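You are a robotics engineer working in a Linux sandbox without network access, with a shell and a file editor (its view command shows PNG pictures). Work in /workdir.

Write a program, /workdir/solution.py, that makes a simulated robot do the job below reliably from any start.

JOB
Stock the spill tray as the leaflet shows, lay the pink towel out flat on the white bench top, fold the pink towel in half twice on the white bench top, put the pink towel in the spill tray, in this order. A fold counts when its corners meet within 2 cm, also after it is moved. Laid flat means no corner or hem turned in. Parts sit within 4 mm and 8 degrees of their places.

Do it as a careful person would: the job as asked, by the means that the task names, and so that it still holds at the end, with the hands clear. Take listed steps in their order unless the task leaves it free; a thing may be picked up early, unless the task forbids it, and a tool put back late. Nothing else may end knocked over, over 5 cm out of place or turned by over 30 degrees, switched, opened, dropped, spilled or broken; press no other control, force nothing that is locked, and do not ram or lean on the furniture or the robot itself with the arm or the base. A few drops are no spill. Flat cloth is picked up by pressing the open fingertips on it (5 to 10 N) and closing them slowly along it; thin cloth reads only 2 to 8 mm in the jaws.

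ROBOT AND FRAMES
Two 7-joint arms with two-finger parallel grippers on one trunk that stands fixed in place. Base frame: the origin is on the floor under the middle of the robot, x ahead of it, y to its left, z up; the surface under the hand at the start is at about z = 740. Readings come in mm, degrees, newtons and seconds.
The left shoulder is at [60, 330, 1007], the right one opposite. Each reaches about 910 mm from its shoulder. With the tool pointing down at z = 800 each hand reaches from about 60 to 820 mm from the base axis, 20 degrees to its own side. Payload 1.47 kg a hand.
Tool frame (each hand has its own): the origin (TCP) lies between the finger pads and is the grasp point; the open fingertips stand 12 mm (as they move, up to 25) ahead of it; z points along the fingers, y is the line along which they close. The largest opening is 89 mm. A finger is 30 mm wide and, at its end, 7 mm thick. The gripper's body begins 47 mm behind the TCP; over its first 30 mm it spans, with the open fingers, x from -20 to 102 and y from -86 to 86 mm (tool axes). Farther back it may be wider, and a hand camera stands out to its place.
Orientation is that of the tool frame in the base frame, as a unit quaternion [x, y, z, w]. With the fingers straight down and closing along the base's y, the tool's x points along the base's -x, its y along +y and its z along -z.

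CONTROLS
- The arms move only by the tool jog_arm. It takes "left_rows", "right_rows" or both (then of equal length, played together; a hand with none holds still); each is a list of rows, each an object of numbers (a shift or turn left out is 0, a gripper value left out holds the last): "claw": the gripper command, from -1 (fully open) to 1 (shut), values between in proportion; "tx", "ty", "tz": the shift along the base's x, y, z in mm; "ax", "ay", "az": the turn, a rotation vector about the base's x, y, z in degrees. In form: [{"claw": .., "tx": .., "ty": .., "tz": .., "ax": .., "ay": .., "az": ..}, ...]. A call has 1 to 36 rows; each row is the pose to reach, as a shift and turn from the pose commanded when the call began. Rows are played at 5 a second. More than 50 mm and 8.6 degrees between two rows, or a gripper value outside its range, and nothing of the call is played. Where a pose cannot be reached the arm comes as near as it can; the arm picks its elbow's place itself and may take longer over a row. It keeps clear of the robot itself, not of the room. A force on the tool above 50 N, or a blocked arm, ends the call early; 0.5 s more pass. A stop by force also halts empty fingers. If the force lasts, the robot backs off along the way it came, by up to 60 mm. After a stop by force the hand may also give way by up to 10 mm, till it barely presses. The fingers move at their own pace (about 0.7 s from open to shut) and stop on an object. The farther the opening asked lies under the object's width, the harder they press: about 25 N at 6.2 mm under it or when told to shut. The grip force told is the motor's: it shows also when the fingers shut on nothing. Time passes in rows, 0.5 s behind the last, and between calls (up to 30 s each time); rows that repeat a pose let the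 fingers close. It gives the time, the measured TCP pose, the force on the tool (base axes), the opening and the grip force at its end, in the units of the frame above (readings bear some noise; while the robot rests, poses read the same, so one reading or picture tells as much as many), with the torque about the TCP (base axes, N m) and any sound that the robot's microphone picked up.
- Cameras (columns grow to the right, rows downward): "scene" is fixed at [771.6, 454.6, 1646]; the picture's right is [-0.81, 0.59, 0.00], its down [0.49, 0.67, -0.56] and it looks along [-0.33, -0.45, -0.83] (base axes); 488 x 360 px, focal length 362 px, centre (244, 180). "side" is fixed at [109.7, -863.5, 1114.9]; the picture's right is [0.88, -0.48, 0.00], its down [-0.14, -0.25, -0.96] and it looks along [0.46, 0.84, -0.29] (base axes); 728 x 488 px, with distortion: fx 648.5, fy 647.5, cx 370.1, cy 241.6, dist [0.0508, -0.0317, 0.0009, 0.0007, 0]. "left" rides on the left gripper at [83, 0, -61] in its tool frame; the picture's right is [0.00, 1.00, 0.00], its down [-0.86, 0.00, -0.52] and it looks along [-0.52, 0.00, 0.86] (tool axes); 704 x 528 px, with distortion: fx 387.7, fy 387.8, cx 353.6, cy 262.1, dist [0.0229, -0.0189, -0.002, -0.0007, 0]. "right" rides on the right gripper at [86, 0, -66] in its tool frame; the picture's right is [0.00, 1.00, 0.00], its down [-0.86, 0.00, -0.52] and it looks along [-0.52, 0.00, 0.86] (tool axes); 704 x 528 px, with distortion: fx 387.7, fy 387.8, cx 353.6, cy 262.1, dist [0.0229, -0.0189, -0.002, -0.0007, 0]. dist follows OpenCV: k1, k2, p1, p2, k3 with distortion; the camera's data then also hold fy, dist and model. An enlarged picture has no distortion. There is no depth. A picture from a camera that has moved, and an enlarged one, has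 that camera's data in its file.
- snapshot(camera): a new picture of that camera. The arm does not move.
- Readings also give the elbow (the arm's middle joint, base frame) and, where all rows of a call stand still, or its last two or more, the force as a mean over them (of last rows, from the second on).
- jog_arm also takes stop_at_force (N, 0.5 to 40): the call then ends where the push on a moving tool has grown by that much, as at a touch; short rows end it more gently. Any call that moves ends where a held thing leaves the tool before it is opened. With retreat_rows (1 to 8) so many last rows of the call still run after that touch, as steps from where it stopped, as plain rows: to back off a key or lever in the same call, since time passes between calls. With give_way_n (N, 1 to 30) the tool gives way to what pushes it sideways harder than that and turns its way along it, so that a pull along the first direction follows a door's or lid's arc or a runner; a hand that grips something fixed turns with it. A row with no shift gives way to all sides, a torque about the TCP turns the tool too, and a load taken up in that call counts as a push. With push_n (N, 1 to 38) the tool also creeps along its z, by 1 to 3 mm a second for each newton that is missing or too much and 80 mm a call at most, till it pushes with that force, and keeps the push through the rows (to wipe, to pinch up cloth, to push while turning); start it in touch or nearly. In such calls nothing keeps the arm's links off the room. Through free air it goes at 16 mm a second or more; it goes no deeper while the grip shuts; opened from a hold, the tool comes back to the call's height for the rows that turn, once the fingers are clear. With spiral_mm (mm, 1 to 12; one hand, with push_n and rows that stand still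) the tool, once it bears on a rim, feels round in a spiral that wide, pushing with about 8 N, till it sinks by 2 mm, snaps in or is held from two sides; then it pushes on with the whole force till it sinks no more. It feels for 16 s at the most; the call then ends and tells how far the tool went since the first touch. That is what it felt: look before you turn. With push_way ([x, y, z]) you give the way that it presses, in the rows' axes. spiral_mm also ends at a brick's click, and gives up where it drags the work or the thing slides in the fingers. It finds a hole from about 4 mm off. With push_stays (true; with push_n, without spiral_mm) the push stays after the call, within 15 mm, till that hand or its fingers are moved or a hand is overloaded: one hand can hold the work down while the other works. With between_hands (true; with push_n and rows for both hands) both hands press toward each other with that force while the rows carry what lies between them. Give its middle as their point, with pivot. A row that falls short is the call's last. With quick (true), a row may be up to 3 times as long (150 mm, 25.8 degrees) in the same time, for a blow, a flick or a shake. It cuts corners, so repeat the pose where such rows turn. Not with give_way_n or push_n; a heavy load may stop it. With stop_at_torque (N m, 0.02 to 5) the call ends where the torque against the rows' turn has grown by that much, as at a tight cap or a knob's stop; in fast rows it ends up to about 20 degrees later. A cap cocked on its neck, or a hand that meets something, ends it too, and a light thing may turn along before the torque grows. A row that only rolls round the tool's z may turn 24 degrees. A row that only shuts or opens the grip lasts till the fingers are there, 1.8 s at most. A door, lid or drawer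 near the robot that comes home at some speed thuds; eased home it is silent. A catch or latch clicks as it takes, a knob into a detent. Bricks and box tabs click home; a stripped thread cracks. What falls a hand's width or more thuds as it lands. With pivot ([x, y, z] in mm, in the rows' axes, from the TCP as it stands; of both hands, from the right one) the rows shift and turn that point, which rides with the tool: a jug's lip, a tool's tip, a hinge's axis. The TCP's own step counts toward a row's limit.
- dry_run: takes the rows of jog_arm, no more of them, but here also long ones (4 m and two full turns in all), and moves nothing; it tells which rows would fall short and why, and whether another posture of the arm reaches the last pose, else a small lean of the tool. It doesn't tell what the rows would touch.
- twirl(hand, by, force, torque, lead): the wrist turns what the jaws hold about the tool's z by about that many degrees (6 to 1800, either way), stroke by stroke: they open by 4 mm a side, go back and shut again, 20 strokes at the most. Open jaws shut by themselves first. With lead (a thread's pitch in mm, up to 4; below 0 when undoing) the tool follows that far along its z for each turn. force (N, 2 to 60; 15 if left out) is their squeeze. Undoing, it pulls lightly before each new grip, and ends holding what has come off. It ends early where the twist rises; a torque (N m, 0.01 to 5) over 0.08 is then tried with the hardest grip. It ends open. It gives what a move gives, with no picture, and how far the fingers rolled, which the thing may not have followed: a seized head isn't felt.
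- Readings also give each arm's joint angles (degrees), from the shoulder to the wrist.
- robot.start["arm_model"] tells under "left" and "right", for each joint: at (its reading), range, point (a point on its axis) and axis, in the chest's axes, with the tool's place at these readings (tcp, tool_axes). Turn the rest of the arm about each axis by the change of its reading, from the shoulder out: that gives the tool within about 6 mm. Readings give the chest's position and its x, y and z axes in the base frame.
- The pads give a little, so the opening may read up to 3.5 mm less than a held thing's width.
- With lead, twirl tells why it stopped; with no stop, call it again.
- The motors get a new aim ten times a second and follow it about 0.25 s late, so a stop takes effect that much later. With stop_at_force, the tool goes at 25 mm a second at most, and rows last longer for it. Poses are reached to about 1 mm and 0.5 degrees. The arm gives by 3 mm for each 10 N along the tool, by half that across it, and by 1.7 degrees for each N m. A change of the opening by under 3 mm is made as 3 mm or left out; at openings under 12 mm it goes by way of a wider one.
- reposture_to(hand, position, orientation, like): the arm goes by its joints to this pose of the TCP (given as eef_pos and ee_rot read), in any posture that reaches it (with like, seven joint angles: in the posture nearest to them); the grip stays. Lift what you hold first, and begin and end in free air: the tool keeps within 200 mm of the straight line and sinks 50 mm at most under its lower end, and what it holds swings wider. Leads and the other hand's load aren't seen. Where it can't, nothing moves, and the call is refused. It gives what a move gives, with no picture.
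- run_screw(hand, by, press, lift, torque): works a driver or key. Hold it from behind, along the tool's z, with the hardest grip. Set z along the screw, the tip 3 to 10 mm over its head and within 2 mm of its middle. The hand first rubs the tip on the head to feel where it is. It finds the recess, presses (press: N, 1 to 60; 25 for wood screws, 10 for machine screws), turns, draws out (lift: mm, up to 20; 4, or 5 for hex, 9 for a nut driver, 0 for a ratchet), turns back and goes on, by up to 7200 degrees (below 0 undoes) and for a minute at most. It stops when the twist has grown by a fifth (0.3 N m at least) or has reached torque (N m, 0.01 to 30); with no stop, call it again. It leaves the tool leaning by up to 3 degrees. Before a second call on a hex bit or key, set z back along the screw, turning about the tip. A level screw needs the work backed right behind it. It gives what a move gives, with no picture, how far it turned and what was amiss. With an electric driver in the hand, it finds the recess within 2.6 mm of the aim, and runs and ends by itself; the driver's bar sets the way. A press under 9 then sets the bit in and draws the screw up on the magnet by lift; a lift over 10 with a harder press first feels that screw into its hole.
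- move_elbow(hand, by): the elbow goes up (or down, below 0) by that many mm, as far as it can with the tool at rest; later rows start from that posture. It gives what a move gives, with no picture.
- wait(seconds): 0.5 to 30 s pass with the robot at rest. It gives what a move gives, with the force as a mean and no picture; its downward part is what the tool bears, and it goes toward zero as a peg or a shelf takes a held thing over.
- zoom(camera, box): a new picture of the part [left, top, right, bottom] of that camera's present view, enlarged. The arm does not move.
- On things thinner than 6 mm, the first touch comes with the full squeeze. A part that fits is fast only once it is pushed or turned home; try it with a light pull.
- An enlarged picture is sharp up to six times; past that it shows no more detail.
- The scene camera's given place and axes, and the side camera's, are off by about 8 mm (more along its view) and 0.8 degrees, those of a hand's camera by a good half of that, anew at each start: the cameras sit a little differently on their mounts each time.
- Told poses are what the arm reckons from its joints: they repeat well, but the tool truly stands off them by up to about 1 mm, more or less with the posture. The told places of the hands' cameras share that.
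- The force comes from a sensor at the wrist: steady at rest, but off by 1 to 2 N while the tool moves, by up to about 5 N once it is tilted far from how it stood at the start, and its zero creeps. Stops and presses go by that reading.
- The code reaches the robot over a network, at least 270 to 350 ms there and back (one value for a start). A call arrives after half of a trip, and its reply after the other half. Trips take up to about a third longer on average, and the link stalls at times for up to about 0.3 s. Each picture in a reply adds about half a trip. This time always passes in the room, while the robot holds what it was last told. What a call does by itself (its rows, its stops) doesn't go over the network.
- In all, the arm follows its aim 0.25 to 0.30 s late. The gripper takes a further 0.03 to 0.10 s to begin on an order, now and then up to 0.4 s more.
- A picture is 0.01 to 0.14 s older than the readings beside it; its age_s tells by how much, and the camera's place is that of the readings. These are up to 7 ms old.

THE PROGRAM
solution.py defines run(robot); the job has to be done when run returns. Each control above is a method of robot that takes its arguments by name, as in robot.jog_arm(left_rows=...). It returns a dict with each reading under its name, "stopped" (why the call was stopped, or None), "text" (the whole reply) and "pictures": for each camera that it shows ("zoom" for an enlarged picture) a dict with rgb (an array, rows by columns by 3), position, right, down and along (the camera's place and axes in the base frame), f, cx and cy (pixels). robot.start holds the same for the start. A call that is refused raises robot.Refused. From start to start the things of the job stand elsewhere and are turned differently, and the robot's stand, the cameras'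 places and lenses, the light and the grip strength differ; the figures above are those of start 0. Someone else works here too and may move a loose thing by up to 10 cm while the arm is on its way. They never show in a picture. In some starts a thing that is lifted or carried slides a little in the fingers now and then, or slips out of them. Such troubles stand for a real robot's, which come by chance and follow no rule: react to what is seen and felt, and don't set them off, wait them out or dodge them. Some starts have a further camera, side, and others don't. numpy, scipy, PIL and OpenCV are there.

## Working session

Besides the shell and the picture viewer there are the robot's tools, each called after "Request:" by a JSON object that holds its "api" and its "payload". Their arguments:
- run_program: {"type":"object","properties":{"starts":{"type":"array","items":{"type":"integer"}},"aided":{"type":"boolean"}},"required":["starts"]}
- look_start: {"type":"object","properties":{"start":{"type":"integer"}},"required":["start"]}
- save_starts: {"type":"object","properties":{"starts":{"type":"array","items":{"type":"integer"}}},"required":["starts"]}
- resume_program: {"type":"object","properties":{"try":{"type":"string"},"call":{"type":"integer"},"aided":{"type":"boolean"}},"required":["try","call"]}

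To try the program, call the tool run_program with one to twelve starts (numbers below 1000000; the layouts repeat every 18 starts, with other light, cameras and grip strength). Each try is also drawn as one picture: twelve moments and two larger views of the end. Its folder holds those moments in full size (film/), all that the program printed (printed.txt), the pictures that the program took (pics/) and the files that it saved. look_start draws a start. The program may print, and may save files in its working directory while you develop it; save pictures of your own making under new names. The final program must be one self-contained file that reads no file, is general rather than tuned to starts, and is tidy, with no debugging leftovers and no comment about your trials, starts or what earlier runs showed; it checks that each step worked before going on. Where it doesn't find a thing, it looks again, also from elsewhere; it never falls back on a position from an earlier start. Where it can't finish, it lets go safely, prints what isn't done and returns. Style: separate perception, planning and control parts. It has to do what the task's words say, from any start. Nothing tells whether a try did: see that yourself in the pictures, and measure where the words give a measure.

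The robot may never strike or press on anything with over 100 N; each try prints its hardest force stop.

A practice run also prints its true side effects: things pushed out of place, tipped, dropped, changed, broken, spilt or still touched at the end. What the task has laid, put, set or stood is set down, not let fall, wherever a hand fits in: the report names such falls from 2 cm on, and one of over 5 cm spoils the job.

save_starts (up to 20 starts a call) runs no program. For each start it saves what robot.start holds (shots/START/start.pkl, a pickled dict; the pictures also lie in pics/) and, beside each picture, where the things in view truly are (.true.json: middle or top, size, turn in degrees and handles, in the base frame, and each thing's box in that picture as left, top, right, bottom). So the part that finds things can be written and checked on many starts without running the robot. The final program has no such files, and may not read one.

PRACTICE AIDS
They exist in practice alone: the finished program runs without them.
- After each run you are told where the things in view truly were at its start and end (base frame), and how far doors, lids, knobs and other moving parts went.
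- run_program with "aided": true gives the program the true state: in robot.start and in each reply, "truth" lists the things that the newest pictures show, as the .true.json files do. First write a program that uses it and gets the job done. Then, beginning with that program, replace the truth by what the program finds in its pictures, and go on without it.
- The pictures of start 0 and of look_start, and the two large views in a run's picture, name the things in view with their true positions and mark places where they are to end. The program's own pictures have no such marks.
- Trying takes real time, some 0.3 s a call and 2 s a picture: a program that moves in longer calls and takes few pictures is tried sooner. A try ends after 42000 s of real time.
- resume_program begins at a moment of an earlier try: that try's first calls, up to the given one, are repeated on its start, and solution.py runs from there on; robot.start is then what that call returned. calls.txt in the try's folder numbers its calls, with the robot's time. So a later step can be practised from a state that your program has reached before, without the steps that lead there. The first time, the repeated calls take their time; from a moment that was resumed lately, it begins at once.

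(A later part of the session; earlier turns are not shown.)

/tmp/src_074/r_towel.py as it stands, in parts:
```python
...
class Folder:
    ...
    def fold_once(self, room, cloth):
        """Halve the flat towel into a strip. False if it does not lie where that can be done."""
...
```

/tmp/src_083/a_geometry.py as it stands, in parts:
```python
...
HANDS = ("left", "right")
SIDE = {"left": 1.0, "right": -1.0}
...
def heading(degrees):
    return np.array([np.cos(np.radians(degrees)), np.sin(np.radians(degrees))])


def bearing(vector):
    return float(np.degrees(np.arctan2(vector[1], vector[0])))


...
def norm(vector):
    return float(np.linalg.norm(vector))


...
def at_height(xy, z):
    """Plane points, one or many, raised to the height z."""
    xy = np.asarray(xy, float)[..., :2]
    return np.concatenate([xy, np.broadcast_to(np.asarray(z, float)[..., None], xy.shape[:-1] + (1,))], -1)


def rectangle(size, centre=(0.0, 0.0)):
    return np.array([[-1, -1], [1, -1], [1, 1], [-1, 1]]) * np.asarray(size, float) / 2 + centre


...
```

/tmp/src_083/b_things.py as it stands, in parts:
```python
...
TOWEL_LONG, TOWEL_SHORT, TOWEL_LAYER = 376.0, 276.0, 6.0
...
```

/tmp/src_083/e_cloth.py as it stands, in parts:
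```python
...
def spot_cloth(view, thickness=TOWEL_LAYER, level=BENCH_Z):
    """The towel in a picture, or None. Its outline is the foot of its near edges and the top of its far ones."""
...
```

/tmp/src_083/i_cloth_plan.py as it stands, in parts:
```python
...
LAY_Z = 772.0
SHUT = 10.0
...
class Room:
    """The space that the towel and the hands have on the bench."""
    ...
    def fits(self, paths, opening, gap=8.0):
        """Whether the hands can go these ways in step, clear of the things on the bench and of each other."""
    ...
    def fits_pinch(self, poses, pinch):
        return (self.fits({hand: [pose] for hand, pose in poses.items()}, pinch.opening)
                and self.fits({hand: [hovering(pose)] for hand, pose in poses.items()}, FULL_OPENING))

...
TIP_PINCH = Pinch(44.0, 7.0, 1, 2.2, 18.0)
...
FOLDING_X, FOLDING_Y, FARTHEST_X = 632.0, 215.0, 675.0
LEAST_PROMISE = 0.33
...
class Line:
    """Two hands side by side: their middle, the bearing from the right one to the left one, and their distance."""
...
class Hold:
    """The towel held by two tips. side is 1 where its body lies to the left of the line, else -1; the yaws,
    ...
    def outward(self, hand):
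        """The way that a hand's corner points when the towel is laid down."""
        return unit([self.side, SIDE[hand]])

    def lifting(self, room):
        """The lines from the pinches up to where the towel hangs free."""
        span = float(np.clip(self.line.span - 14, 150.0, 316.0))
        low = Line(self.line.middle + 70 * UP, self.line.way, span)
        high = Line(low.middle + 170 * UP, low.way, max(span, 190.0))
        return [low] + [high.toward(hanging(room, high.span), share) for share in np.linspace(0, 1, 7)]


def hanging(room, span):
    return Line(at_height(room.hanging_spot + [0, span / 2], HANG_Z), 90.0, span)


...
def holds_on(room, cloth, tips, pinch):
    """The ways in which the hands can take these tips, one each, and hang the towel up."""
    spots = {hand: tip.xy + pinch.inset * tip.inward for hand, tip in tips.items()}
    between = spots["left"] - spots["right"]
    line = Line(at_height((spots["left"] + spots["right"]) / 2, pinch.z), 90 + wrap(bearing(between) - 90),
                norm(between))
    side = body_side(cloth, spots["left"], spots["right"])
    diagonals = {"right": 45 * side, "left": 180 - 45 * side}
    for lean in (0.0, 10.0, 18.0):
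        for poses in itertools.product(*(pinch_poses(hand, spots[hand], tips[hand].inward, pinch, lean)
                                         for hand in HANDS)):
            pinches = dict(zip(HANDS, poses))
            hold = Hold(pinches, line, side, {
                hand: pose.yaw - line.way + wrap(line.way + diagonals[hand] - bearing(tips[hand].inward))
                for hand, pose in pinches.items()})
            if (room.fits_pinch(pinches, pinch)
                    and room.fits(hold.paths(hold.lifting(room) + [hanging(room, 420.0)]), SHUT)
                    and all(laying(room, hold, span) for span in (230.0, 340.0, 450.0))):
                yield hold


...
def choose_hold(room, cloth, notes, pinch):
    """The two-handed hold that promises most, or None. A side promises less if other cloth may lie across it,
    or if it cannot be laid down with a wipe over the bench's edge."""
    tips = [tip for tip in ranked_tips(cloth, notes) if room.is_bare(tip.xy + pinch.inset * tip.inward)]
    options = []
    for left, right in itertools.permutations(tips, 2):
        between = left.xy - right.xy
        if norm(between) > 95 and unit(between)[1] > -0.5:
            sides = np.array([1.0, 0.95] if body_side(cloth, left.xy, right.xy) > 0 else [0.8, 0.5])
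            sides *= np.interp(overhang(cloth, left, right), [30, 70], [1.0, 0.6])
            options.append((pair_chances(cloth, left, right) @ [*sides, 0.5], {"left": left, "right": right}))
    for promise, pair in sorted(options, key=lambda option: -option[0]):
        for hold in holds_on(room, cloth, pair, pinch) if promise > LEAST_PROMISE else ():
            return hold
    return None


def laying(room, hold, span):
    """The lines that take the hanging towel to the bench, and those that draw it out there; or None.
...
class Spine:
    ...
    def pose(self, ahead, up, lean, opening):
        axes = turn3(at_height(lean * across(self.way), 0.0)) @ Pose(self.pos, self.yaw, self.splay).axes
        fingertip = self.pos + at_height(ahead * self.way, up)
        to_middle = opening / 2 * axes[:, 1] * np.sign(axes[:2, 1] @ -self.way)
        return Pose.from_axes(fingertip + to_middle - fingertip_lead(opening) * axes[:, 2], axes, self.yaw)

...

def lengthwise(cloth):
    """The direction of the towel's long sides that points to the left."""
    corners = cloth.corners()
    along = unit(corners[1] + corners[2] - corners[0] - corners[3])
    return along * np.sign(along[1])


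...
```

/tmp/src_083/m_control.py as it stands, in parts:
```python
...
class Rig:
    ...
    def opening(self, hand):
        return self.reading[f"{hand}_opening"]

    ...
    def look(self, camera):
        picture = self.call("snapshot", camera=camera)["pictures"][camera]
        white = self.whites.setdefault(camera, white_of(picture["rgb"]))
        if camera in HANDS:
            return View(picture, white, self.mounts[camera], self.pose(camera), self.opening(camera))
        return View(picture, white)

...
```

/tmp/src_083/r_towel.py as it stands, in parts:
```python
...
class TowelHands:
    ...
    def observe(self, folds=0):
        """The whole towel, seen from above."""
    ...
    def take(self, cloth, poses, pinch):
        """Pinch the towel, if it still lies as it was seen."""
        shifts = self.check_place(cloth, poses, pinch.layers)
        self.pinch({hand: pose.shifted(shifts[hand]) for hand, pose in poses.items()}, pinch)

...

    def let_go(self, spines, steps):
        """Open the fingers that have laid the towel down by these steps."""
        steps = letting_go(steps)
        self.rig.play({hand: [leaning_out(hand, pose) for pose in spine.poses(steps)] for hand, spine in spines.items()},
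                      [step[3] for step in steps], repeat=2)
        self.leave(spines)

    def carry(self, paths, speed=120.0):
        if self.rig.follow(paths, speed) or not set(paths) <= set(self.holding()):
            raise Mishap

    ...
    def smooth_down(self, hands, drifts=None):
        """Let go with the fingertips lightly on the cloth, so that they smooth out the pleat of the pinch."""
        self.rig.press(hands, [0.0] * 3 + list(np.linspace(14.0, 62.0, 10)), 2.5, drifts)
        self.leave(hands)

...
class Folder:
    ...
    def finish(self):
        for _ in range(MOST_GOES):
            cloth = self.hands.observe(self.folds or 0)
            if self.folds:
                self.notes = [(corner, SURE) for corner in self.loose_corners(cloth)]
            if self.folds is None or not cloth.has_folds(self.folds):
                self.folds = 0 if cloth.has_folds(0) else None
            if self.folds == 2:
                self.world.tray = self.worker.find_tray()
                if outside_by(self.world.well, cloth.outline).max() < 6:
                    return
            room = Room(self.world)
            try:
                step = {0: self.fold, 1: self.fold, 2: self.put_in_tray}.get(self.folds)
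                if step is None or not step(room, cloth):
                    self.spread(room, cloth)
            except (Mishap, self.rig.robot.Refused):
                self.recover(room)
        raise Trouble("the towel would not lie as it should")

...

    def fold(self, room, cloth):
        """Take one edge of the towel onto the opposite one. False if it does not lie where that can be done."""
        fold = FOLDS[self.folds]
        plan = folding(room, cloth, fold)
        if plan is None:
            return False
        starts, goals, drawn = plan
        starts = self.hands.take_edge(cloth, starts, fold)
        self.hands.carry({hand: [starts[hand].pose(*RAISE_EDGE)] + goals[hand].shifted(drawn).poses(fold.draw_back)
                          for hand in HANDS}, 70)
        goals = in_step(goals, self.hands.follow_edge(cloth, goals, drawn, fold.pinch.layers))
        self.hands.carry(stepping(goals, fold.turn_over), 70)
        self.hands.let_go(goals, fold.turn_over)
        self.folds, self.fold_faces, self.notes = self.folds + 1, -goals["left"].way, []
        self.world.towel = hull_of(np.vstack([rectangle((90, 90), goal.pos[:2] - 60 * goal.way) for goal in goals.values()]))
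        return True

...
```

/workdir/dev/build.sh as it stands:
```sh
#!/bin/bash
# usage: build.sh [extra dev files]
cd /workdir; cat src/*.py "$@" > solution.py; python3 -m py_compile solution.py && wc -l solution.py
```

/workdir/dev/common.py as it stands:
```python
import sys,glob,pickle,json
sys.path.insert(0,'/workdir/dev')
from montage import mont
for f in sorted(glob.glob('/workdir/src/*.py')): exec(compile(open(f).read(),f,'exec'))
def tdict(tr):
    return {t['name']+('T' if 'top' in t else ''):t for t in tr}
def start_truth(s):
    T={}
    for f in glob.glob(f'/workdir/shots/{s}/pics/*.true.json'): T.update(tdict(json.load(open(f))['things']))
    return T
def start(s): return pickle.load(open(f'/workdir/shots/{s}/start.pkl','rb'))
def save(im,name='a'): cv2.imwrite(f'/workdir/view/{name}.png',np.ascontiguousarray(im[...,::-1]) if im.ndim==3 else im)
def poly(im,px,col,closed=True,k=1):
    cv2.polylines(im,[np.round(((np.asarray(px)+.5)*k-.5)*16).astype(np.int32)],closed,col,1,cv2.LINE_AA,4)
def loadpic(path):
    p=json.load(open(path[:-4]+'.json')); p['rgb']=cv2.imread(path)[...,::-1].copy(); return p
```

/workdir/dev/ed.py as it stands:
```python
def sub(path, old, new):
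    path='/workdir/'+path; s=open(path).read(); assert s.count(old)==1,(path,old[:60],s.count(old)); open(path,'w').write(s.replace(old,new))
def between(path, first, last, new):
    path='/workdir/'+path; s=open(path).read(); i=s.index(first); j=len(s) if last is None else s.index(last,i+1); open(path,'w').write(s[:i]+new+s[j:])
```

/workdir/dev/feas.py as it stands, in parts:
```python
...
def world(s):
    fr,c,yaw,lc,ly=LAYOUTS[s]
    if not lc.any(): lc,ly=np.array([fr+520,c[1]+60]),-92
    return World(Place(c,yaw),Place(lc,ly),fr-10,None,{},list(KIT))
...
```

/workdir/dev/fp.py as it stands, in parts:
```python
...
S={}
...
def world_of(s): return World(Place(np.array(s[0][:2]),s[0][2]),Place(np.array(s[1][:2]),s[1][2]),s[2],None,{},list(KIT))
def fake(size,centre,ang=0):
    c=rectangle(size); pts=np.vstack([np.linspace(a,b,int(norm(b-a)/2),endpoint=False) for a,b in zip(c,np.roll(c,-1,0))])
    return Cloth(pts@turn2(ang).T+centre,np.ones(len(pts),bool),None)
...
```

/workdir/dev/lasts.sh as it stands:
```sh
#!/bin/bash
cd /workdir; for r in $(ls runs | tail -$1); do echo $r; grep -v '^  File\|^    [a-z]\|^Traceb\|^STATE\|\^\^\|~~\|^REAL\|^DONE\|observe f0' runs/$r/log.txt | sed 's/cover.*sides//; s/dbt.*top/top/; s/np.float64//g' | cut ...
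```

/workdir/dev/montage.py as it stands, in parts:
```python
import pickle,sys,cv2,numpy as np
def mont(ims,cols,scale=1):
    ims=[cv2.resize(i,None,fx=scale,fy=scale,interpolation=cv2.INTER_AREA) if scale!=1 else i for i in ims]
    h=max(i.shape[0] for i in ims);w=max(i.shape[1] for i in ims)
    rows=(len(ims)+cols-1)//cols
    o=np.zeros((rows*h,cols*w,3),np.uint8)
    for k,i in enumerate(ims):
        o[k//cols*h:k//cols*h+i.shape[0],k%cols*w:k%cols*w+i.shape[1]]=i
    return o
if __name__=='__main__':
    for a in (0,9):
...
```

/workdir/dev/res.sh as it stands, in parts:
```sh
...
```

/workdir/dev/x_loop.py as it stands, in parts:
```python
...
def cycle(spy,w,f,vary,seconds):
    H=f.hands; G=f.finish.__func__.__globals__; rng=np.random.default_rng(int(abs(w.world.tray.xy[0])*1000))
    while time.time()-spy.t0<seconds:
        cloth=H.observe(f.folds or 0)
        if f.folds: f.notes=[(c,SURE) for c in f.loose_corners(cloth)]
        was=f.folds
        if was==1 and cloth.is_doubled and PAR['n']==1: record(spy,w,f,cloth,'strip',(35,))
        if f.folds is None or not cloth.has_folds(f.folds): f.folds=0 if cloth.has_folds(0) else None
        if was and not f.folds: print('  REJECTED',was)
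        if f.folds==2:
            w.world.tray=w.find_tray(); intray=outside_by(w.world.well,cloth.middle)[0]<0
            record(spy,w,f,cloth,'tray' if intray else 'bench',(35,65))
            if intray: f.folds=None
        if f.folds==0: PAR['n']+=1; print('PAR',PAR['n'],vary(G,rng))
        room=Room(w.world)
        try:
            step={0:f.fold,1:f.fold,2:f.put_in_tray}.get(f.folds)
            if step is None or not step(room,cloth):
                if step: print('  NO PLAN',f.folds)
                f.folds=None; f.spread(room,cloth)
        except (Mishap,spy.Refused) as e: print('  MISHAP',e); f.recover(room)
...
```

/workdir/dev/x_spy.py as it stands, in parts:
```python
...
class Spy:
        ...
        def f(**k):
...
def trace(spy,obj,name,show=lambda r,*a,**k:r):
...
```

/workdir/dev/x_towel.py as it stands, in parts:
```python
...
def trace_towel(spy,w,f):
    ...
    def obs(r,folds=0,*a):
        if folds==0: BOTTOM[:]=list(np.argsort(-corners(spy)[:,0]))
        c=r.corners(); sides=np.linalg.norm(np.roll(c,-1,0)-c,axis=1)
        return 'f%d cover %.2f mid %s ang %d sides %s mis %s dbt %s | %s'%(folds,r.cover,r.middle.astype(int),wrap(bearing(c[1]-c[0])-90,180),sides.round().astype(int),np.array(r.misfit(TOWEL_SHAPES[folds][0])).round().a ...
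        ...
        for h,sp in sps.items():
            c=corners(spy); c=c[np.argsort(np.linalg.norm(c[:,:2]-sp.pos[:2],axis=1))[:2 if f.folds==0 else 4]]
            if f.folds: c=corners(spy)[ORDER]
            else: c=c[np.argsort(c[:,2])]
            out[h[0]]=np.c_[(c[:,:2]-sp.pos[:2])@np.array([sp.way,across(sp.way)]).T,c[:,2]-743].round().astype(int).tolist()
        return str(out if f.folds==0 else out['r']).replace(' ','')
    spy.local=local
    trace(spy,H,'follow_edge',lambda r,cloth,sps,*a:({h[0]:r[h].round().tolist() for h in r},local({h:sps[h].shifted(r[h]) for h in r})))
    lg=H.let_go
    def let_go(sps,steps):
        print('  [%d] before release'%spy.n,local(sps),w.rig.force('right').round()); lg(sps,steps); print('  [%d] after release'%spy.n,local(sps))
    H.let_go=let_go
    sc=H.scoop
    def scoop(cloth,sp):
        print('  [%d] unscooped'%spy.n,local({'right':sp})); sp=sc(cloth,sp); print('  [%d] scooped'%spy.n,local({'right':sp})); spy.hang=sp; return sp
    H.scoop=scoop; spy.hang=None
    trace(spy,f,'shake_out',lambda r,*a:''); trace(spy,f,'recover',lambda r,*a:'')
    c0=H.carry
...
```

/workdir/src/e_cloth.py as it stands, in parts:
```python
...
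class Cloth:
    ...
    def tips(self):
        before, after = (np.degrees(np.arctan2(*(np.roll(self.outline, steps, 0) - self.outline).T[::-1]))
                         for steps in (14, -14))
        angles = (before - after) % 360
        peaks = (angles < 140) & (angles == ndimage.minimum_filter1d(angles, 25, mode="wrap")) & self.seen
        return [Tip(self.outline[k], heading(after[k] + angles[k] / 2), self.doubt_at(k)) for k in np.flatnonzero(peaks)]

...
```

```bash
cd /workdir && sed -n 125,234p src/a_geometry.py | grep -v '^$' | head -75; cat dev/fp.py; grep -n "LOOK_BACK =" src/*.py; sed -n 183,189p runs/082_start47/calls.txt | cut -c1-400
```

```text
@dataclass(frozen=True)
class Frame(Rigid):
    """An item's pose, in the base frame or a hand's: pos is its foot, and its z runs to its top."""
    pos: np.ndarray
    axes: np.ndarray
    @property
    def is_upright(self):
        return self.axes[2, 2] > 0.9
    @property
    def yaw(self):
        return bearing(self.axes[:, 0 if self.is_upright else 2])
@dataclass(frozen=True)
class Pose(Rigid):
    """A hand's pose.
    yaw is the way its camera faces, counted without wrapping as the wrist winds up; lean is
    the level direction that the fingers are swung toward, its length being the angle.
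    """
    pos: np.ndarray
    yaw: float
    lean: np.ndarray = field(default_factory=lambda: np.zeros(2))
    @property
    def axes(self):
        return turn3([self.lean[1], -self.lean[0], 0.0]) @ turn3(self.yaw * UP) @ FINGERS_DOWN
    @staticmethod
    def from_axes(pos, axes, near_yaw):
        fingers = axes[:, 2]
        lean = unit(fingers[:2]) * np.degrees(np.arctan2(norm(fingers[:2]), -fingers[2]))
        yaw = bearing(-(turn3([-lean[1], lean[0], 0.0]) @ axes)[:, 0])
        return Pose(np.array(pos, float), near_yaw + wrap(yaw - near_yaw), lean)
    def shifted(self, shift):
        return replace(self, pos=self.pos + np.append(shift, [0.0] * (3 - len(shift))))
    def at_z(self, z):
        return replace(self, pos=at_height(self.pos, z))
    def toward(self, other, share):
        return Pose(self.pos + share * (other.pos - self.pos), self.yaw + share * (other.yaw - self.yaw),
                    self.lean + share * (other.lean - self.lean))
def turn_between(first, second):
    return float(np.hypot(second.yaw - first.yaw, norm(second.lean - first.lean)))
class View:
    """A picture with its camera's model. white is how that camera sees white, and mount is its error:
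    a turn and a shift in its own axes."""
    def __init__(self, picture, white, mount=None, hand_pose=None, opening=None):
        self.rgb = np.ascontiguousarray(picture["rgb"], np.uint8)
        self.white, self.hand_pose, self.opening = white, hand_pose, opening
        self.told_axes = Rotation.from_matrix(
            np.array([picture["right"], picture["down"], picture["along"]], float).T).as_matrix()
        self.told_position = np.array(picture["position"], float)
        self.matrix = np.array([[picture["f"], 0, picture["cx"] - 0.5],
                                [0, picture.get("fy", picture["f"]), picture["cy"] - 0.5], [0, 0, 1.0]])
        self.distortion = np.array(picture.get("dist", np.zeros(5)), float)
        self.set_mount(np.zeros(6) if mount is None else mount)
    def set_mount(self, mount):
        self.mount = np.array(mount, float)
        self.axes = self.told_axes @ turn3(mount[:3])
        self.position = self.told_position + self.told_axes @ mount[3:]
    def project(self, points):
        """Pixels of base points; points behind or far beside the camera land far outside the picture."""
        local = (np.asarray(points, float) - self.position) @ self.axes
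        depth = np.maximum(local[..., 2], 1e-3)
        x, y = np.clip(local[..., 0] / depth, -20, 20), np.clip(local[..., 1] / depth, -20, 20)
        k1, k2, p1, p2, k3 = self.distortion
        r2 = np.minimum(x * x + y * y, 2.0)
        radial = 1 + r2 * (k1 + r2 * (k2 + r2 * k3))
        u = x * radial + 2 * p1 * x * y + p2 * (r2 + 2 * x * x)
        v = y * radial + 2 * p2 * x * y + p1 * (r2 + 2 * y * y)
        return np.stack([u, v], -1) * np.diag(self.matrix)[:2] + self.matrix[:2, 2]
    def rays(self, pixels):
        pixels = np.asarray(pixels, float)
        flat = cv2.undistortPoints(pixels.reshape(-1, 1, 2), self.matrix, self.distortion).reshape(pixels.shape)
        return at_height(flat, 1.0) @ self.axes.T
    def on_level(self, pixels, z):
        """Where the rays through these pixels meet the height z."""
        rays = self.rays(pixels)
        return self.position + rays * ((z - self.position[2]) / np.minimum(rays[..., 2:], -1e-6))
    def shows(self, pixels, margin=2.0):
"""fold plans on synthetic towels in every layout"""
exec(open('/workdir/dev/common.py').read())
import re
S={}
for f in glob.glob('/workdir/runs/07[03]_*/log.txt')+glob.glob('/workdir/runs/048_*/log.txt'):
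    m=re.search(r'^STATE (.*)',open(f).read(),re.M)
    if m: S[int(f.split('start')[1].split('/')[0])%18]=eval(m[1])
def world_of(s): return World(Place(np.array(s[0][:2]),s[0][2]),Place(np.array(s[1][:2]),s[1][2]),s[2],None,{},list(KIT))
def fake(size,centre,ang=0):
    c=rectangle(size); pts=np.vstack([np.linspace(a,b,int(norm(b-a)/2),endpoint=False) for a,b in zip(c,np.roll(c,-1,0))])
    return Cloth(pts@turn2(ang).T+centre,np.ones(len(pts),bool),None)
if __name__=='__main__':
  for k in sorted(S):
    room=Room(world_of(S[k])); fx=room.world.front_x; out=[]
    for y in range(110,330,20):
      ok=[0,0,0]
      for ang in (-3,0,3):
        x=632+17-138
        a=folding(room,fake((276,376),(x,y),ang),FOLDS[0]); x2=FOLDS[0].meeting-69
        b=folding(room,fake((138,376),(x2,y),ang),FOLDS[1])
        c=into_tray(room,fake((138,190),(x2,FOLDS[1].meeting-95),ang),np.array([0,-1.]))
        ok=[o+(p is not None) for o,p in zip(ok,(a,b,c))]
      out.append('%d%d%d'%tuple(ok))
    print('%2d'%k,int(fx),round(room.folding_y),*out)
  print('          ',*range(110,330,20))
src/h_plan.py:176:LOOK_BACK = 115.0
183 373.5 s snapshot
184 376.3 s jog_arm
185 380.2 s jog_arm
186 382.1 s jog_arm
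187 384.4 s jog_arm
188 388.7 s jog_arm
189 392.4 s jog_arm
```

```bash
cd /workdir && cat > /tmp/e.py <<'EOF'
exec(open('/workdir/dev/ed.py').read())
P='/workdir/src/i_cloth_plan.py'
sub(P,'''            if (room.fits_pinch(pinches, pinch)
                    and room.fits(hold.paths(hold.lifting(room) + [hanging(room, 420.0)]), SHUT)
                    and all(laying(room, hold, span) for span in (230.0, 340.0, 450.0))):
                yield hold
''','''            if room.fits_pinch(pinches, pinch) and room.fits(hold.paths(hold.lifting(room)), SHUT):
                yield hold
''')
sub(P,'''        for hold in holds_on(room, cloth, pair, pinch) if promise > LEAST_PROMISE else ():
            return hold
''','''        for hold in holds_on(room, cloth, pair, pinch) if promise > LEAST_PROMISE else ():
            if room.fits(hold.paths([hanging(room, 420.0)]), SHUT) and all(laying(room, hold, span) for span in (230, 340, 450)):
                return hold
''')
sub(P,'''def lengthwise(cloth):''','''# The first fold: the towel, hung by a long side, is laid out half way, and that side is brought back over it.
# The steps give the hands' distance behind the edge that lies on the bench, and their height.
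LOWER_EDGE_X, HALVING_SPAN = 378.0, 328.0
LAY_HALF = ((185, 90), (125, 112))
BRING_BACK = ((92, 92), (64, 64), (44, 38), (30, 18), (21, 8))


def hold_for_halving(room, cloth):
    """The hold on a long side of the flat towel, with the cameras facing outward, and the lines that lay its lower
    half on the bench; or None."""
    tips = [min(cloth.tips(), key=lambda tip: norm(tip.xy - corner)) for corner in cloth.corners()]
    front, y = room.world.front_x, max(hanging(room, HALVING_SPAN).middle[1], FOLDING_Y)
    steps = [(front - 40, TOWEL_SHORT + 50), (front - 40, TOWEL_SHORT - 75), (front + 50, TOWEL_SHORT - 75)]
    lines = [Line(np.array([x, y, LAY_Z + z]), 90.0, HALVING_SPAN)
             for x, z in steps + [(LOWER_EDGE_X + behind, z) for behind, z in LAY_HALF]]
    for left, right in sorted((tips[:2], tips[2:]), key=lambda pair: pair[1].xy[1] - pair[0].xy[1]):
        for hold in holds_on(room, cloth, {"left": left, "right": right}, TIP_PINCH):
            paths = hold.paths(lines)
            if all(heading(paths[hand][0].yaw) @ hold.outward(hand) > 0 for hand in HANDS) and room.fits(paths, SHUT):
                return hold, lines
    return None


def bringing_back(corners):
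    """The lines that take the held side onto the corners that lie on the bench."""
    way = bearing(corners["left"] - corners["right"])
    middle = (corners["left"] + corners["right"]) / 2
    return [Line(at_height(middle + behind * heading(way - 90), LAY_Z + z), way, HALVING_SPAN) for behind, z in BRING_BACK]


def lengthwise(cloth):''')
P='/workdir/src/r_towel.py'
sub(P,'''    def let_go(self, spines, steps):''','''    def corner_below(self, hand, expected):
        """The bare corner that lies about there on the bench, as that hand sees it."""
        cloth = spot_cloth(self.rig.look(hand))
        tips = [tip for tip in (cloth.tips() if cloth else []) if norm(tip.xy - expected) < 45]
        if not tips:
            raise Mishap
        return min(tips, key=lambda tip: tip.doubt)

    def let_go(self, spines, steps):''')
sub(P,'''    def fold(self, room, cloth):''','''    def fold_once(self, room, cloth):
        """Take one long side of the flat towel onto the other. False if it does not lie where that can be done."""
        plan = hold_for_halving(room, cloth)
        if plan is None:
            return False
        hold, lines = plan
        self.hands.take(cloth, hold.pinches, TIP_PINCH)
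        self.hands.carry(hold.paths(hold.lifting(room)), 150)
        self.hands.pinched_at = {}
        self.world.towel = rectangle((TOWEL_SHORT / 2, TOWEL_LONG), (LOWER_EDGE_X + TOWEL_SHORT / 4, lines[0].middle[1]))
        self.hands.carry(hold.paths(lines), 100)
        corners = {hand: self.hands.corner_below(hand, [LOWER_EDGE_X, lines[0].middle[1] + SIDE[hand] * TOWEL_LONG / 2]).xy
                   for hand in HANDS}
        self.hands.carry(hold.paths(bringing_back(corners)), 70)
        self.hands.smooth_down(HANDS, {hand: 0.4 * hold.outward(hand) for hand in HANDS})
        self.folds, self.fold_faces, self.notes = 1, heading(0.0), []
        return True

    def fold(self, room, cloth):''')
sub(P,"step = {0: self.fold, 1:","step = {0: self.fold_once, 1:")
sub('/workdir/dev/x_loop.py',"step={0:f.fold,","step={0:f.fold_once,")
P='/workdir/dev/x_towel.py'
sub(P,"        if folds==0: BOTTOM[:]=list(np.argsort(-corners(spy)[:,0]))\n","")
sub(P,"    lg=H.let_go\n","""    def cb(r,h,e):
        c=corners(spy); BOTTOM[:]=list(np.argsort(c[:,2])); t=c[BOTTOM[:2]]; t=t[np.argmin(np.linalg.norm(t[:,:2]-r.xy,axis=1))]
        return h[0],(r.xy-e).round().tolist(),'dbt',round(r.doubt,1),'seen-true',(r.xy-t[:2]).round().tolist()
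    trace(spy,H,'corner_below',cb)
    sd=H.smooth_down
    def smooth(hands,*a):
        P={h:w.rig.pose(h).pos for h in hands}; c=corners(spy); I={h:min(BOTTOM[2:] if f.folds==0 and BOTTOM else range(4),key=lambda i:norm(c[i]-P[h])) for h in hands}; ops=[w.rig.opening(h) for h in hands]; sd(hands,*a); c2=corners(spy)
        print('  [%d] smooth'%spy.n,ops,str({h[0]:[(x[I[h]]-P[h]).round().astype(int).tolist() for x in(c,c2)] for h in hands}).replace(' ',''))
    H.smooth_down=smooth
    lg=H.let_go
""")
EOF
python /tmp/e.py && dev/build.sh && cat > dev/fp2.py <<'EOF'
src=open('/workdir/dev/fp.py').read(); exec(src[:src.index("if __name__")])
for k in sorted(S):
    room=Room(world_of(S[k])); fx=room.world.front_x; out=[]
    for span,size in ((333,(276,376)),(238,(376,276))):
      for side in (1,-1):
        h=Hold({},None,side,{'left':(45 if side>0 else 135)-90,'right':(-45 if side>0 else -135)-90})
        pl=laying(room,h,span)
        if not pl: out.append('nolay'); continue
        m=pl[1][-1].middle; c=(m[0]+side*(17-size[0]/2),m[1]); ok=''
        for ang in (-3,0,3):
            cl=fake(size,c,ang); object.__setattr__(cl,'doubt_at',lambda k:0.)
            p=hold_for_halving(room,cl); ok+='-' if p is None else 'LNR'[int(round(p[0].line.way/90))]
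        out.append('%d,%d:%s'%(*c,ok))
    print('%2d'%k,int(fx),*out)
EOF
python dev/fp2.py
```

```text
Traceback (most recent call last):
  File "/tmp/e.py", line 3, in <module>
    sub(P,'''            if (room.fits_pinch(pinches, pinch)
    ~~~^^^^^^^^^^^^^^^^^^^^^^^^^^^^^^^^^^^^^^^^^^^^^^^^^^^^^
  File "<string>", line 2, in sub
FileNotFoundError: [Errno 2] No such file or directory: '/workdir//workdir/src/i_cloth_plan.py'
python3.13: can't open file '/workdir/dev/fp2.py': [Errno 2] No such file or directory
```

```bash
cd /workdir && sed -i "s#'/workdir/src#'src#; s#'/workdir/dev/x#'dev/x#" /tmp/e.py && python /tmp/e.py && dev/build.sh; cat > dev/fp2.py <<'EOF'
src=open('/workdir/dev/fp.py').read(); exec(src[:src.index("if __name__")])
for k in sorted(S):
    room=Room(world_of(S[k])); fx=room.world.front_x; out=[]
    for span,size in ((333,(276,376)),(238,(376,276))):
      for side in (1,-1):
        h=Hold({},None,side,{'left':(45 if side>0 else 135)-90,'right':(-45 if side>0 else -135)-90})
        pl=laying(room,h,span)
        if not pl: out.append('nolay'); continue
        m=pl[1][-1].middle; c=(m[0]+side*(17-size[0]/2),m[1]); ok=''
        for ang in (-3,0,3):
            cl=fake(size,c,ang); object.__setattr__(cl,'doubt_at',lambda k:0.)
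            p=hold_for_halving(room,cl); ok+='-' if p is None else 'LNRF'[int(round(p[0].line.way/90))]
        out.append('%d,%d:%s'%(*c,ok))
    print('%2d'%k,int(fx),*out)
EOF
python dev/fp2.py
```

```text
2634 solution.py
 0 268 505,215:NNN 465,215:NNN 495,89:RRR 515,89:---
 1 268 505,215:NNN 465,215:NNN 495,89:RRR 515,89:RR-
 2 218 475,215:NNN 452,215:NNN 425,89:RRR 502,89:---
 3 216 505,215:NNN 452,215:NNN 455,89:RRR 502,89:RRR
 4 216 475,215:NNN 452,215:NNN 425,116:RR- 502,116:---
 5 316 505,215:NNN 513,215:NNN 498,89:RRR 563,89:---
 6 218 505,215:NNN 452,215:NNN 455,137:-RR 502,97:---
 7 320 505,215:NNN 517,215:NNN 498,89:RRR 567,89:---
 8 318 505,215:NNN 515,215:NNN 498,89:RRR 565,89:---
 9 318 505,215:NNN 515,215:NNN 498,89:RRR 565,89:---
10 320 505,215:NNN 517,215:NNN 498,89:RRR 567,89:---
11 216 505,215:NNN 452,215:NNN 455,89:RR- 502,89:---
12 218 505,215:NNN 452,215:NNN 455,89:RRR 502,89:RRR
13 218 505,215:NNN 452,215:NNN 455,89:RRR 502,89:RRR
14 268 505,215:NNN 465,215:NNN 495,104:RRR 515,104:R--
15 320 505,215:NNN 517,215:NNN 498,89:RRR 567,89:---
16 218 505,215:NNN 452,215:NNN 455,89:RRR 502,89:---
17 220 505,215:NNN 452,215:NNN 455,169:RRR 502,89:---
```

```bash
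cd /workdir && dev/res.sh 048_start10 "f.folds=0
f.fold_once(Room(w.world),f.hands.observe(0))
f.fold(Room(w.world),f.hands.observe(1)); c=f.hands.observe(2)"
```

```text
2869 solution.py
```

Request:
{"api": "resume_program", "payload": {"try": "048_start10", "call": 335, "aided": true}}

```text
start 10: the program ran to its end; ended at 862 s after 42 calls; force stops 0; side effects: none; picture: runs/085_start10/film.png
truly, at the start (base frame, mm): spill tray middle [552.0, -402.0, 756.0], turned 26.0 degrees; disinfectant bottle middle [763.0, 202.0, 796.0], turned -31.0 degrees; absorbent shaker middle [660.0, 171.0, 785.0], turned 12.0 degrees; glove pack middle [433.0, 369.0, 782.0], turned -27.0 degrees; waste bag roll middle [824.0, 286.0, 787.0], turned -118.0 degrees; wipe pack middle [688.0, 39.0, 777.0], turned -21.0 degrees; pink towel middle [449.0, -66.0, 760.0], its own corners [[476.0, -41.0, 743.0], [507.0, -177.0, 743.0], [361.0, -170.0, 743.0], [433.0, -14.0, 794.0]], 32% lying open; white bench top top [678.0, -130.0, 740.0], turned -90.0 degrees; spill tray top [566.0, -433.0, 744.0], turned 26.0 degrees
truly, at the end (base frame, mm): spill tray middle [552.0, -402.0, 756.0], turned 26.0 degrees; disinfectant bottle middle [423.0, -354.0, 800.0], turned -64.0 degrees; absorbent shaker middle [472.0, -332.0, 789.0], turned -24.0 degrees; glove pack middle [517.0, -309.0, 786.0], turned -154.0 degrees; waste bag roll middle [554.0, -291.0, 791.0], turned -152.0 degrees; wipe pack middle [596.0, -272.0, 781.0], turned -65.0 degrees; pink towel middle [458.0, 128.0, 752.0], its own corners [[378.0, 212.0, 743.0], [381.0, 201.0, 769.0], [391.0, 218.0, 757.0], [391.0, 203.0, 750.0]], 28% lying open; white bench top top [678.0,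 -130.0, 740.0], turned -90.0 degrees; spill tray top [566.0, -433.0, 744.0], turned 26.0 degrees
```

```bash
cd /workdir && dev/lasts.sh 1
```

```text
085_start10
  [10] take {'left': '3@20', 'right': '2@17'} {'l': 4.0, 'r': 4.8}
  [14 t793] corner_below ('l', [16.0, -2.0], 'dbt', -3.2, 'seen-true', [0.0, -0.0])
  [15 t793] corner_below ('r', [23.0, -3.0], 'dbt', -3.2, 'seen-true', [-3.0, 0.0])
  [18] smooth [4.0, 4.4] {'l':[[-14,12,-11],[-14,12,-24]],'r':[[-11,-12,-16],[-9,-8,-16]]}
  [23 t813] observe f1  [371 132 375 134] mis [ 9 12  0] top 765  REL [[-9, 16], [-12, -11]]
  [31] take {'left': '2@110', 'right': '2@5'} {'l': 10.4, 'r': 6.8}
  [34 t840] follow_edge ({'l': [-11.0, -184.0], 'r': [-12.0, -182.0]}, '[[21,19,0],[10,7,11],[-138,-14,199],[-139,-7,172]]')
  [35] before release [[21,20,0],[10,6,13],[-20,6,49],[-28,13,22]] [ 1. -0.  0.]
  [37] after release [[21,19,0],[11,6,7],[26,6,14],[10,16,26]]
  [42 t861] observe f2  [181 152 171 136] mis [21 16 15] top 782  REL [[-9, -13], [6, -13], [-11, -3]] z[0, 7, 14, 26] max 19
```

```bash
cd /workdir && python dev/show.py 2 0.7 085_start10:14,15,23,42
```

```text
(no output)
```

View /workdir/view/a.png

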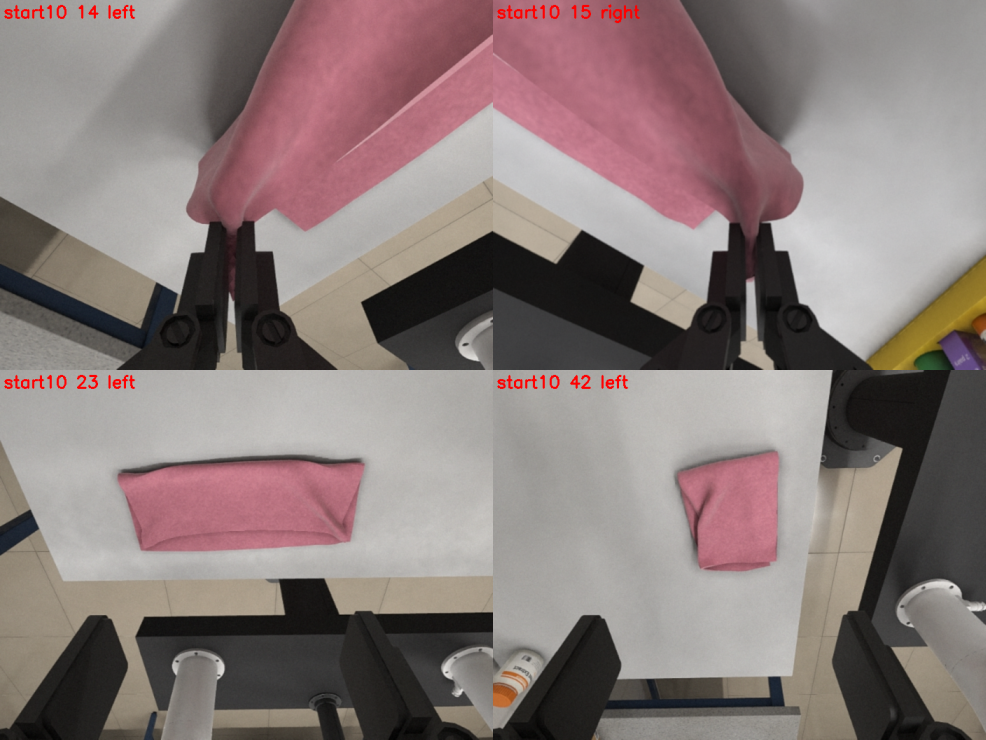

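```bash
cd /workdir && cat > /tmp/e.py <<'EOF'
exec(open('/workdir/dev/ed.py').read())
sub('src/i_cloth_plan.py',"LAY_HALF = ((185, 90), (125, 112))","LAY_HALF = ((170, 90), (145, 104))")
sub('src/i_cloth_plan.py',"378.0, 328.0","378.0, 334.0")
sub('src/i_cloth_plan.py',"BRING_BACK = ((92, 92), (64, 64), (44, 38), (30, 18), (21, 8))","BRING_BACK = ((120, 110), (88, 92), (58, 64), (36, 38), (22, 18), (16, 3))")
EOF
python /tmp/e.py; cat > dev/v1.sh <<'EOF'
#!/bin/bash
cd /workdir; dev/res.sh 048_start10 "f.folds=0; G=f.finish.__func__.__globals__; H=f.hands
$1
f.fold_once(Room(w.world),H.observe(0)); c=H.observe(1)
$2" >/dev/null
EOF
chmod +x dev/v1.sh; dev/v1.sh "pass"; grep -n -A3 "def fingertip_lead" src/*.py
```

```text
src/b_things.py:128:def fingertip_lead(opening):
src/b_things.py-129-    """How far the fingertips stand ahead of the TCP; they advance as the fingers close."""
src/b_things.py-130-    return float(np.interp(opening, [0, 20, 40, 60, 75, 89], [25, 24.7, 23, 19.8, 16.3, 12]))
src/b_things.py-131-
```

Request:
{"api": "resume_program", "payload": {"try": "048_start10", "call": 335, "aided": true}}

```text
start 10: the program ran to its end; ended at 819 s after 22 calls; force stops 0; side effects: none; picture: runs/086_start10/film.png
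truly, at the start (base frame, mm): spill tray middle [552.0, -402.0, 756.0], turned 26.0 degrees; disinfectant bottle middle [763.0, 202.0, 796.0], turned -31.0 degrees; absorbent shaker middle [660.0, 171.0, 785.0], turned 12.0 degrees; glove pack middle [433.0, 369.0, 782.0], turned -27.0 degrees; waste bag roll middle [824.0, 286.0, 787.0], turned -118.0 degrees; wipe pack middle [688.0, 39.0, 777.0], turned -21.0 degrees; pink towel middle [449.0, -66.0, 760.0], its own corners [[476.0, -41.0, 743.0], [507.0, -177.0, 743.0], [361.0, -170.0, 743.0], [433.0, -14.0, 794.0]], 32% lying open; white bench top top [678.0, -130.0, 740.0], turned -90.0 degrees; spill tray top [566.0, -433.0, 744.0], turned 26.0 degrees
truly, at the end (base frame, mm): spill tray middle [552.0, -402.0, 756.0], turned 26.0 degrees; disinfectant bottle middle [423.0, -354.0, 800.0], turned -64.0 degrees; absorbent shaker middle [472.0, -332.0, 789.0], turned -24.0 degrees; glove pack middle [517.0, -309.0, 786.0], turned -154.0 degrees; waste bag roll middle [554.0, -291.0, 791.0], turned -152.0 degrees; wipe pack middle [596.0, -272.0, 781.0], turned -65.0 degrees; pink towel middle [444.0, 201.0, 747.0], its own corners [[360.0, 383.0, 743.0], [391.0, 7.0, 743.0], [390.0, 17.0, 763.0], [362.0, 374.0, 754.0]], 52% lying open; white bench top top [678.0, -130.0, 740.0], turned -90.0 degrees; spill tray top [566.0, -433.0, 744.0], turned 26.0 degrees
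```

```bash
cd /workdir && dev/v1.sh "p0=rig.press; rig.press=lambda h,o,p,d=None: p0(h,[0.]*5+list(np.linspace(14,62,16)),5.,d) if d else p0(h,o,p)"
```

```text
(no output)
```

Request:
{"api": "resume_program", "payload": {"try": "048_start10", "call": 335, "aided": true}}

```text
start 10: the program ran to its end; ended at 819 s after 22 calls; force stops 0; side effects: none; picture: runs/087_start10/film.png
truly, at the start (base frame, mm): spill tray middle [552.0, -402.0, 756.0], turned 26.0 degrees; disinfectant bottle middle [763.0, 202.0, 796.0], turned -31.0 degrees; absorbent shaker middle [660.0, 171.0, 785.0], turned 12.0 degrees; glove pack middle [433.0, 369.0, 782.0], turned -27.0 degrees; waste bag roll middle [824.0, 286.0, 787.0], turned -118.0 degrees; wipe pack middle [688.0, 39.0, 777.0], turned -21.0 degrees; pink towel middle [449.0, -66.0, 760.0], its own corners [[476.0, -41.0, 743.0], [507.0, -177.0, 743.0], [361.0, -170.0, 743.0], [433.0, -14.0, 794.0]], 32% lying open; white bench top top [678.0, -130.0, 740.0], turned -90.0 degrees; spill tray top [566.0, -433.0, 744.0], turned 26.0 degrees
truly, at the end (base frame, mm): spill tray middle [552.0, -402.0, 756.0], turned 26.0 degrees; disinfectant bottle middle [423.0, -354.0, 800.0], turned -64.0 degrees; absorbent shaker middle [472.0, -332.0, 789.0], turned -24.0 degrees; glove pack middle [517.0, -309.0, 786.0], turned -154.0 degrees; waste bag roll middle [554.0, -291.0, 791.0], turned -152.0 degrees; wipe pack middle [596.0, -272.0, 781.0], turned -65.0 degrees; pink towel middle [424.0, 200.0, 746.0], its own corners [[338.0, 382.0, 743.0], [374.0, 6.0, 743.0], [375.0, 15.0, 762.0], [340.0, 375.0, 754.0]], 52% lying open; white bench top top [678.0, -130.0, 740.0],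 turned -90.0 degrees; spill tray top [566.0, -433.0, 744.0], turned 26.0 degrees
```

```bash
cd /workdir && dev/lasts.sh 2; python dev/show.py 2 0.7 086_start10:23 087_start10:23
```

```text
086_start10
  [10] take {'left': '3@19', 'right': '2@17'} {'l': 4.0, 'r': 6.0}
  [13 t797] corner_below ('l', [-15.0, -20.0], 'dbt', -2.9, 'seen-true', [1.0, 0.0])
  [14 t797] corner_below ('r', [18.0, -19.0], 'dbt', -3.1, 'seen-true', [-2.0, -0.0])
  [17] smooth [4.0, 4.8] {'l':[[-13,10,-11],[-19,11,-22]],'r':[[-12,-14,-15],[-20,-14,-12]]}
  [22 t817] observe f1  [366 136 381 134] mis [13 10  5] top 763  REL [[1, 10], [-2, -9]]
087_start10
  [10] take {'left': '3@19', 'right': '2@17'} {'l': 4.0, 'r': 4.8}
  [13 t796] corner_below ('l', [-16.0, -20.0], 'dbt', -2.5, 'seen-true', [-1.0, -2.0])
  [14 t796] corner_below ('r', [20.0, -19.0], 'dbt', -2.9, 'seen-true', [-1.0, -1.0])
  [17] smooth [4.0, 4.4] {'l':[[-14,10,-11],[-41,12,-22]],'r':[[-11,-14,-16],[-36,-16,-13]]}
  [22 t818] observe f1  [369 135 381 133] mis [10  9  3] top 764  REL [[-1, 9], [-2, -7]]
Traceback (most recent call last):
  File "/workdir/dev/show.py", line 12, in <module>
    cv2.imwrite('/workdir/view/a.png',mont(ims,int(sys.argv[1]),float(sys.argv[2])))
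                                      ~~~~^^^^^^^^^^^^^^^^^^^^^^^^^^^^^^^^^^^^^^^^^
  File "/workdir/dev/montage.py", line 4, in mont
    h=max(i.shape[0] for i in ims);w=max(i.shape[1] for i in ims)
ValueError: max() iterable argument is empty
```

View /workdir/view/a.png

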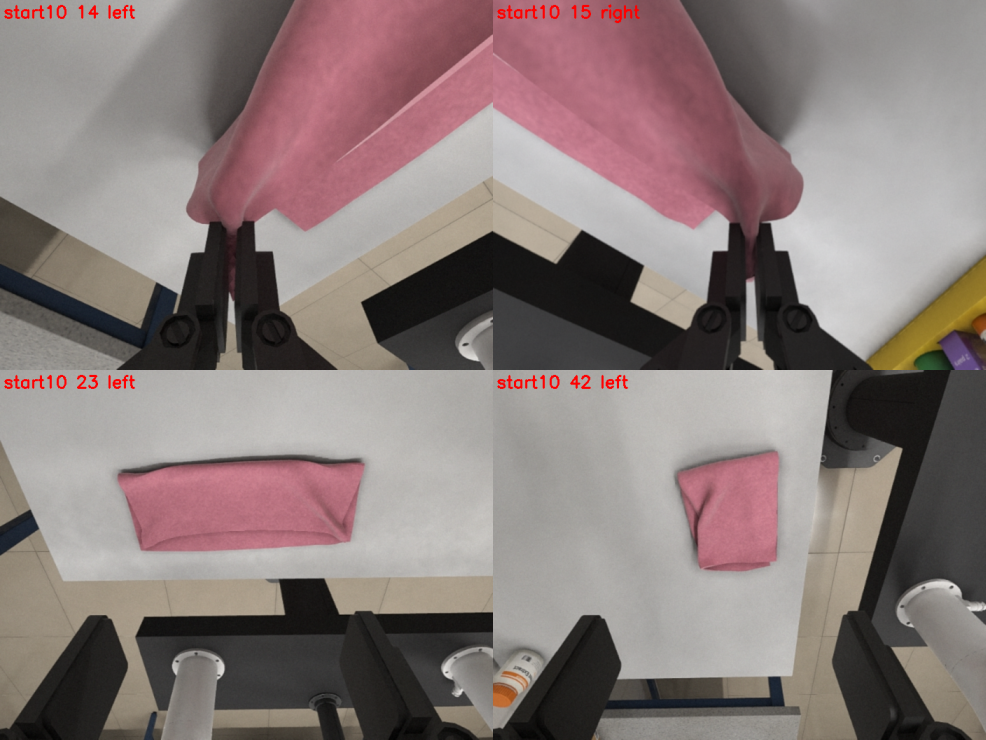

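```bash
cd /workdir && python - <<'EOF'
import pickle,cv2,numpy as np
ims=[]
for r in ('086','087'):
    d=pickle.load(open(f'runs/{r}_start10/data.pkl','rb')); im=d[-1]['pic']['rgb'][...,::-1]
    ims.append(cv2.resize(im[90:300,140:570],None,fx=1.6,fy=1.6))
cv2.imwrite('view/a.png',np.hstack(ims))
EOF
```

```text
(no output)
```

View /workdir/view/a.png

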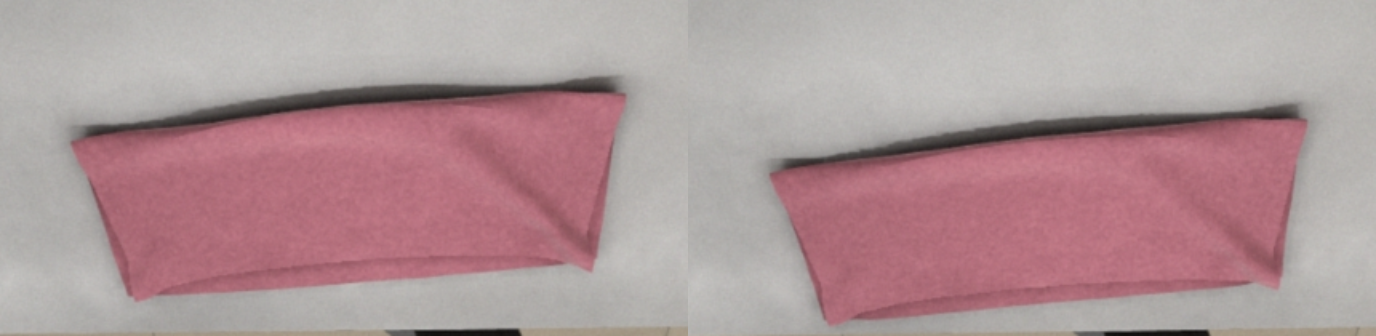

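```bash
cd /workdir && grep -n -B6 -A6 "251\|stopped" runs/082_start47/log.txt | sed -n 1,200p | grep -A12 "TOWEL" | cut -c1-220; grep STATE runs/082_start47/log.txt; cat dev/dec.py; ls runs/082_start47
```

```text
76-TOWEL from 173
77-  [178 t365] observe f0 cover 0.29 mid [327  26] ang -17 sides [212 162 226  68] mis [208  52  51] dbt 2.3 | open 0.28 top 806 z[0, 0, 0, 44] d01,12,23,30,02,13 [140, 160, 207, 41, 172, 141]
78:  [185] stopped: stopped in row 13 (right hand): the force on the tool passed its limit at 63 N (the readin
79-  [186] take {'left': '1@21', 'right': '2@19'} {'l': 5.9, 'r': 5.9}
80:  [187] stopped: stopped in row 1 (right hand): the force on the tool passed its limit at 251 N (the readin
81-  [187] carry LOST {'l': (5.9, array([394., -51., 770.]), array([ 408.,  160., 1160.])), 'r': (4.5, array([265., -50., 769.]), array([ 408.,  -30., 1160.]))}
82-  MISHAP 
83-  [190 t394] recover 
84-  [195 t404] observe f0 cover 0.31 mid [328  22] ang 5 sides [256  67 228 154] mis [209  50  24] dbt 2.2 | open 0.30 top 799 z[0, 0, 6, 41] d01,12,23,30,02,13 [169, 149, 208, 36, 178, 174]
85-  [199] press {'l': (4.8, np.float64(767.3), np.float64(5.03))}
86-  [200] take {'left': '1@77'} {'l': 4.8}
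--
135-  [467 t1074] shake_out 
STATE [[464.5, -402.8, -168.6], [768.0, -202.0, -90.0], 218.0, [[-0.14, -0.68, 0.4, 0.81, 2.45, 9.13], [-0.06, 0.42, -0.28, 1.76, 3.06, 2.79]], [[1.088, 0.998, 0.915], [1.059, 0.998, 0.943]]]
"""offline: the spreading decision on the labelled set"""
exec(open('/workdir/dev/ds.py').read())
def one(i):
    e=DS[i]; c=e['cloth']; room=Room(world_of(e['run'])); C=e['C']; t0=time.time()
    wh=lambda p:'%d@%d'%(np.linalg.norm(C[:,:2]-p[:2],axis=1).argmin(),np.linalg.norm(C[:,:2]-p[:2],axis=1).min())
    s='%s %s c%.2f'%(e['name'],e['how'],c.cover)
    if c.cover>0.93: s+=' dbt%.1f open%.2f'%(np.sort([t.doubt for t in c.tips()]+[9])[3],tdict(e['truth'])['pink towel']['lies_open'])
    if c.has_folds(0): return s+' FLAT %s'%(first_fold(room,c) is not None)
    if c.is_doubled: return s+' DOUBLED'
    h=choose_hold(room,c,[])
    return s+(' %s s%d w%d l%d'%(' '.join(wh(p.pos) for p in h.pinches.values()),h.side,h.line.way,norm(h.pinches['left'].lean)) if h else ' -')+(' %.0fs'%(time.time()-t0) if time.time()-t0>3 else '')
from multiprocessing import Pool
print(' | '.join(Pool(2).map(one,range(len(DS)))))
calls.txt
data.pkl
film
film.png
log.txt
pics
printed.txt
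solution.py
```

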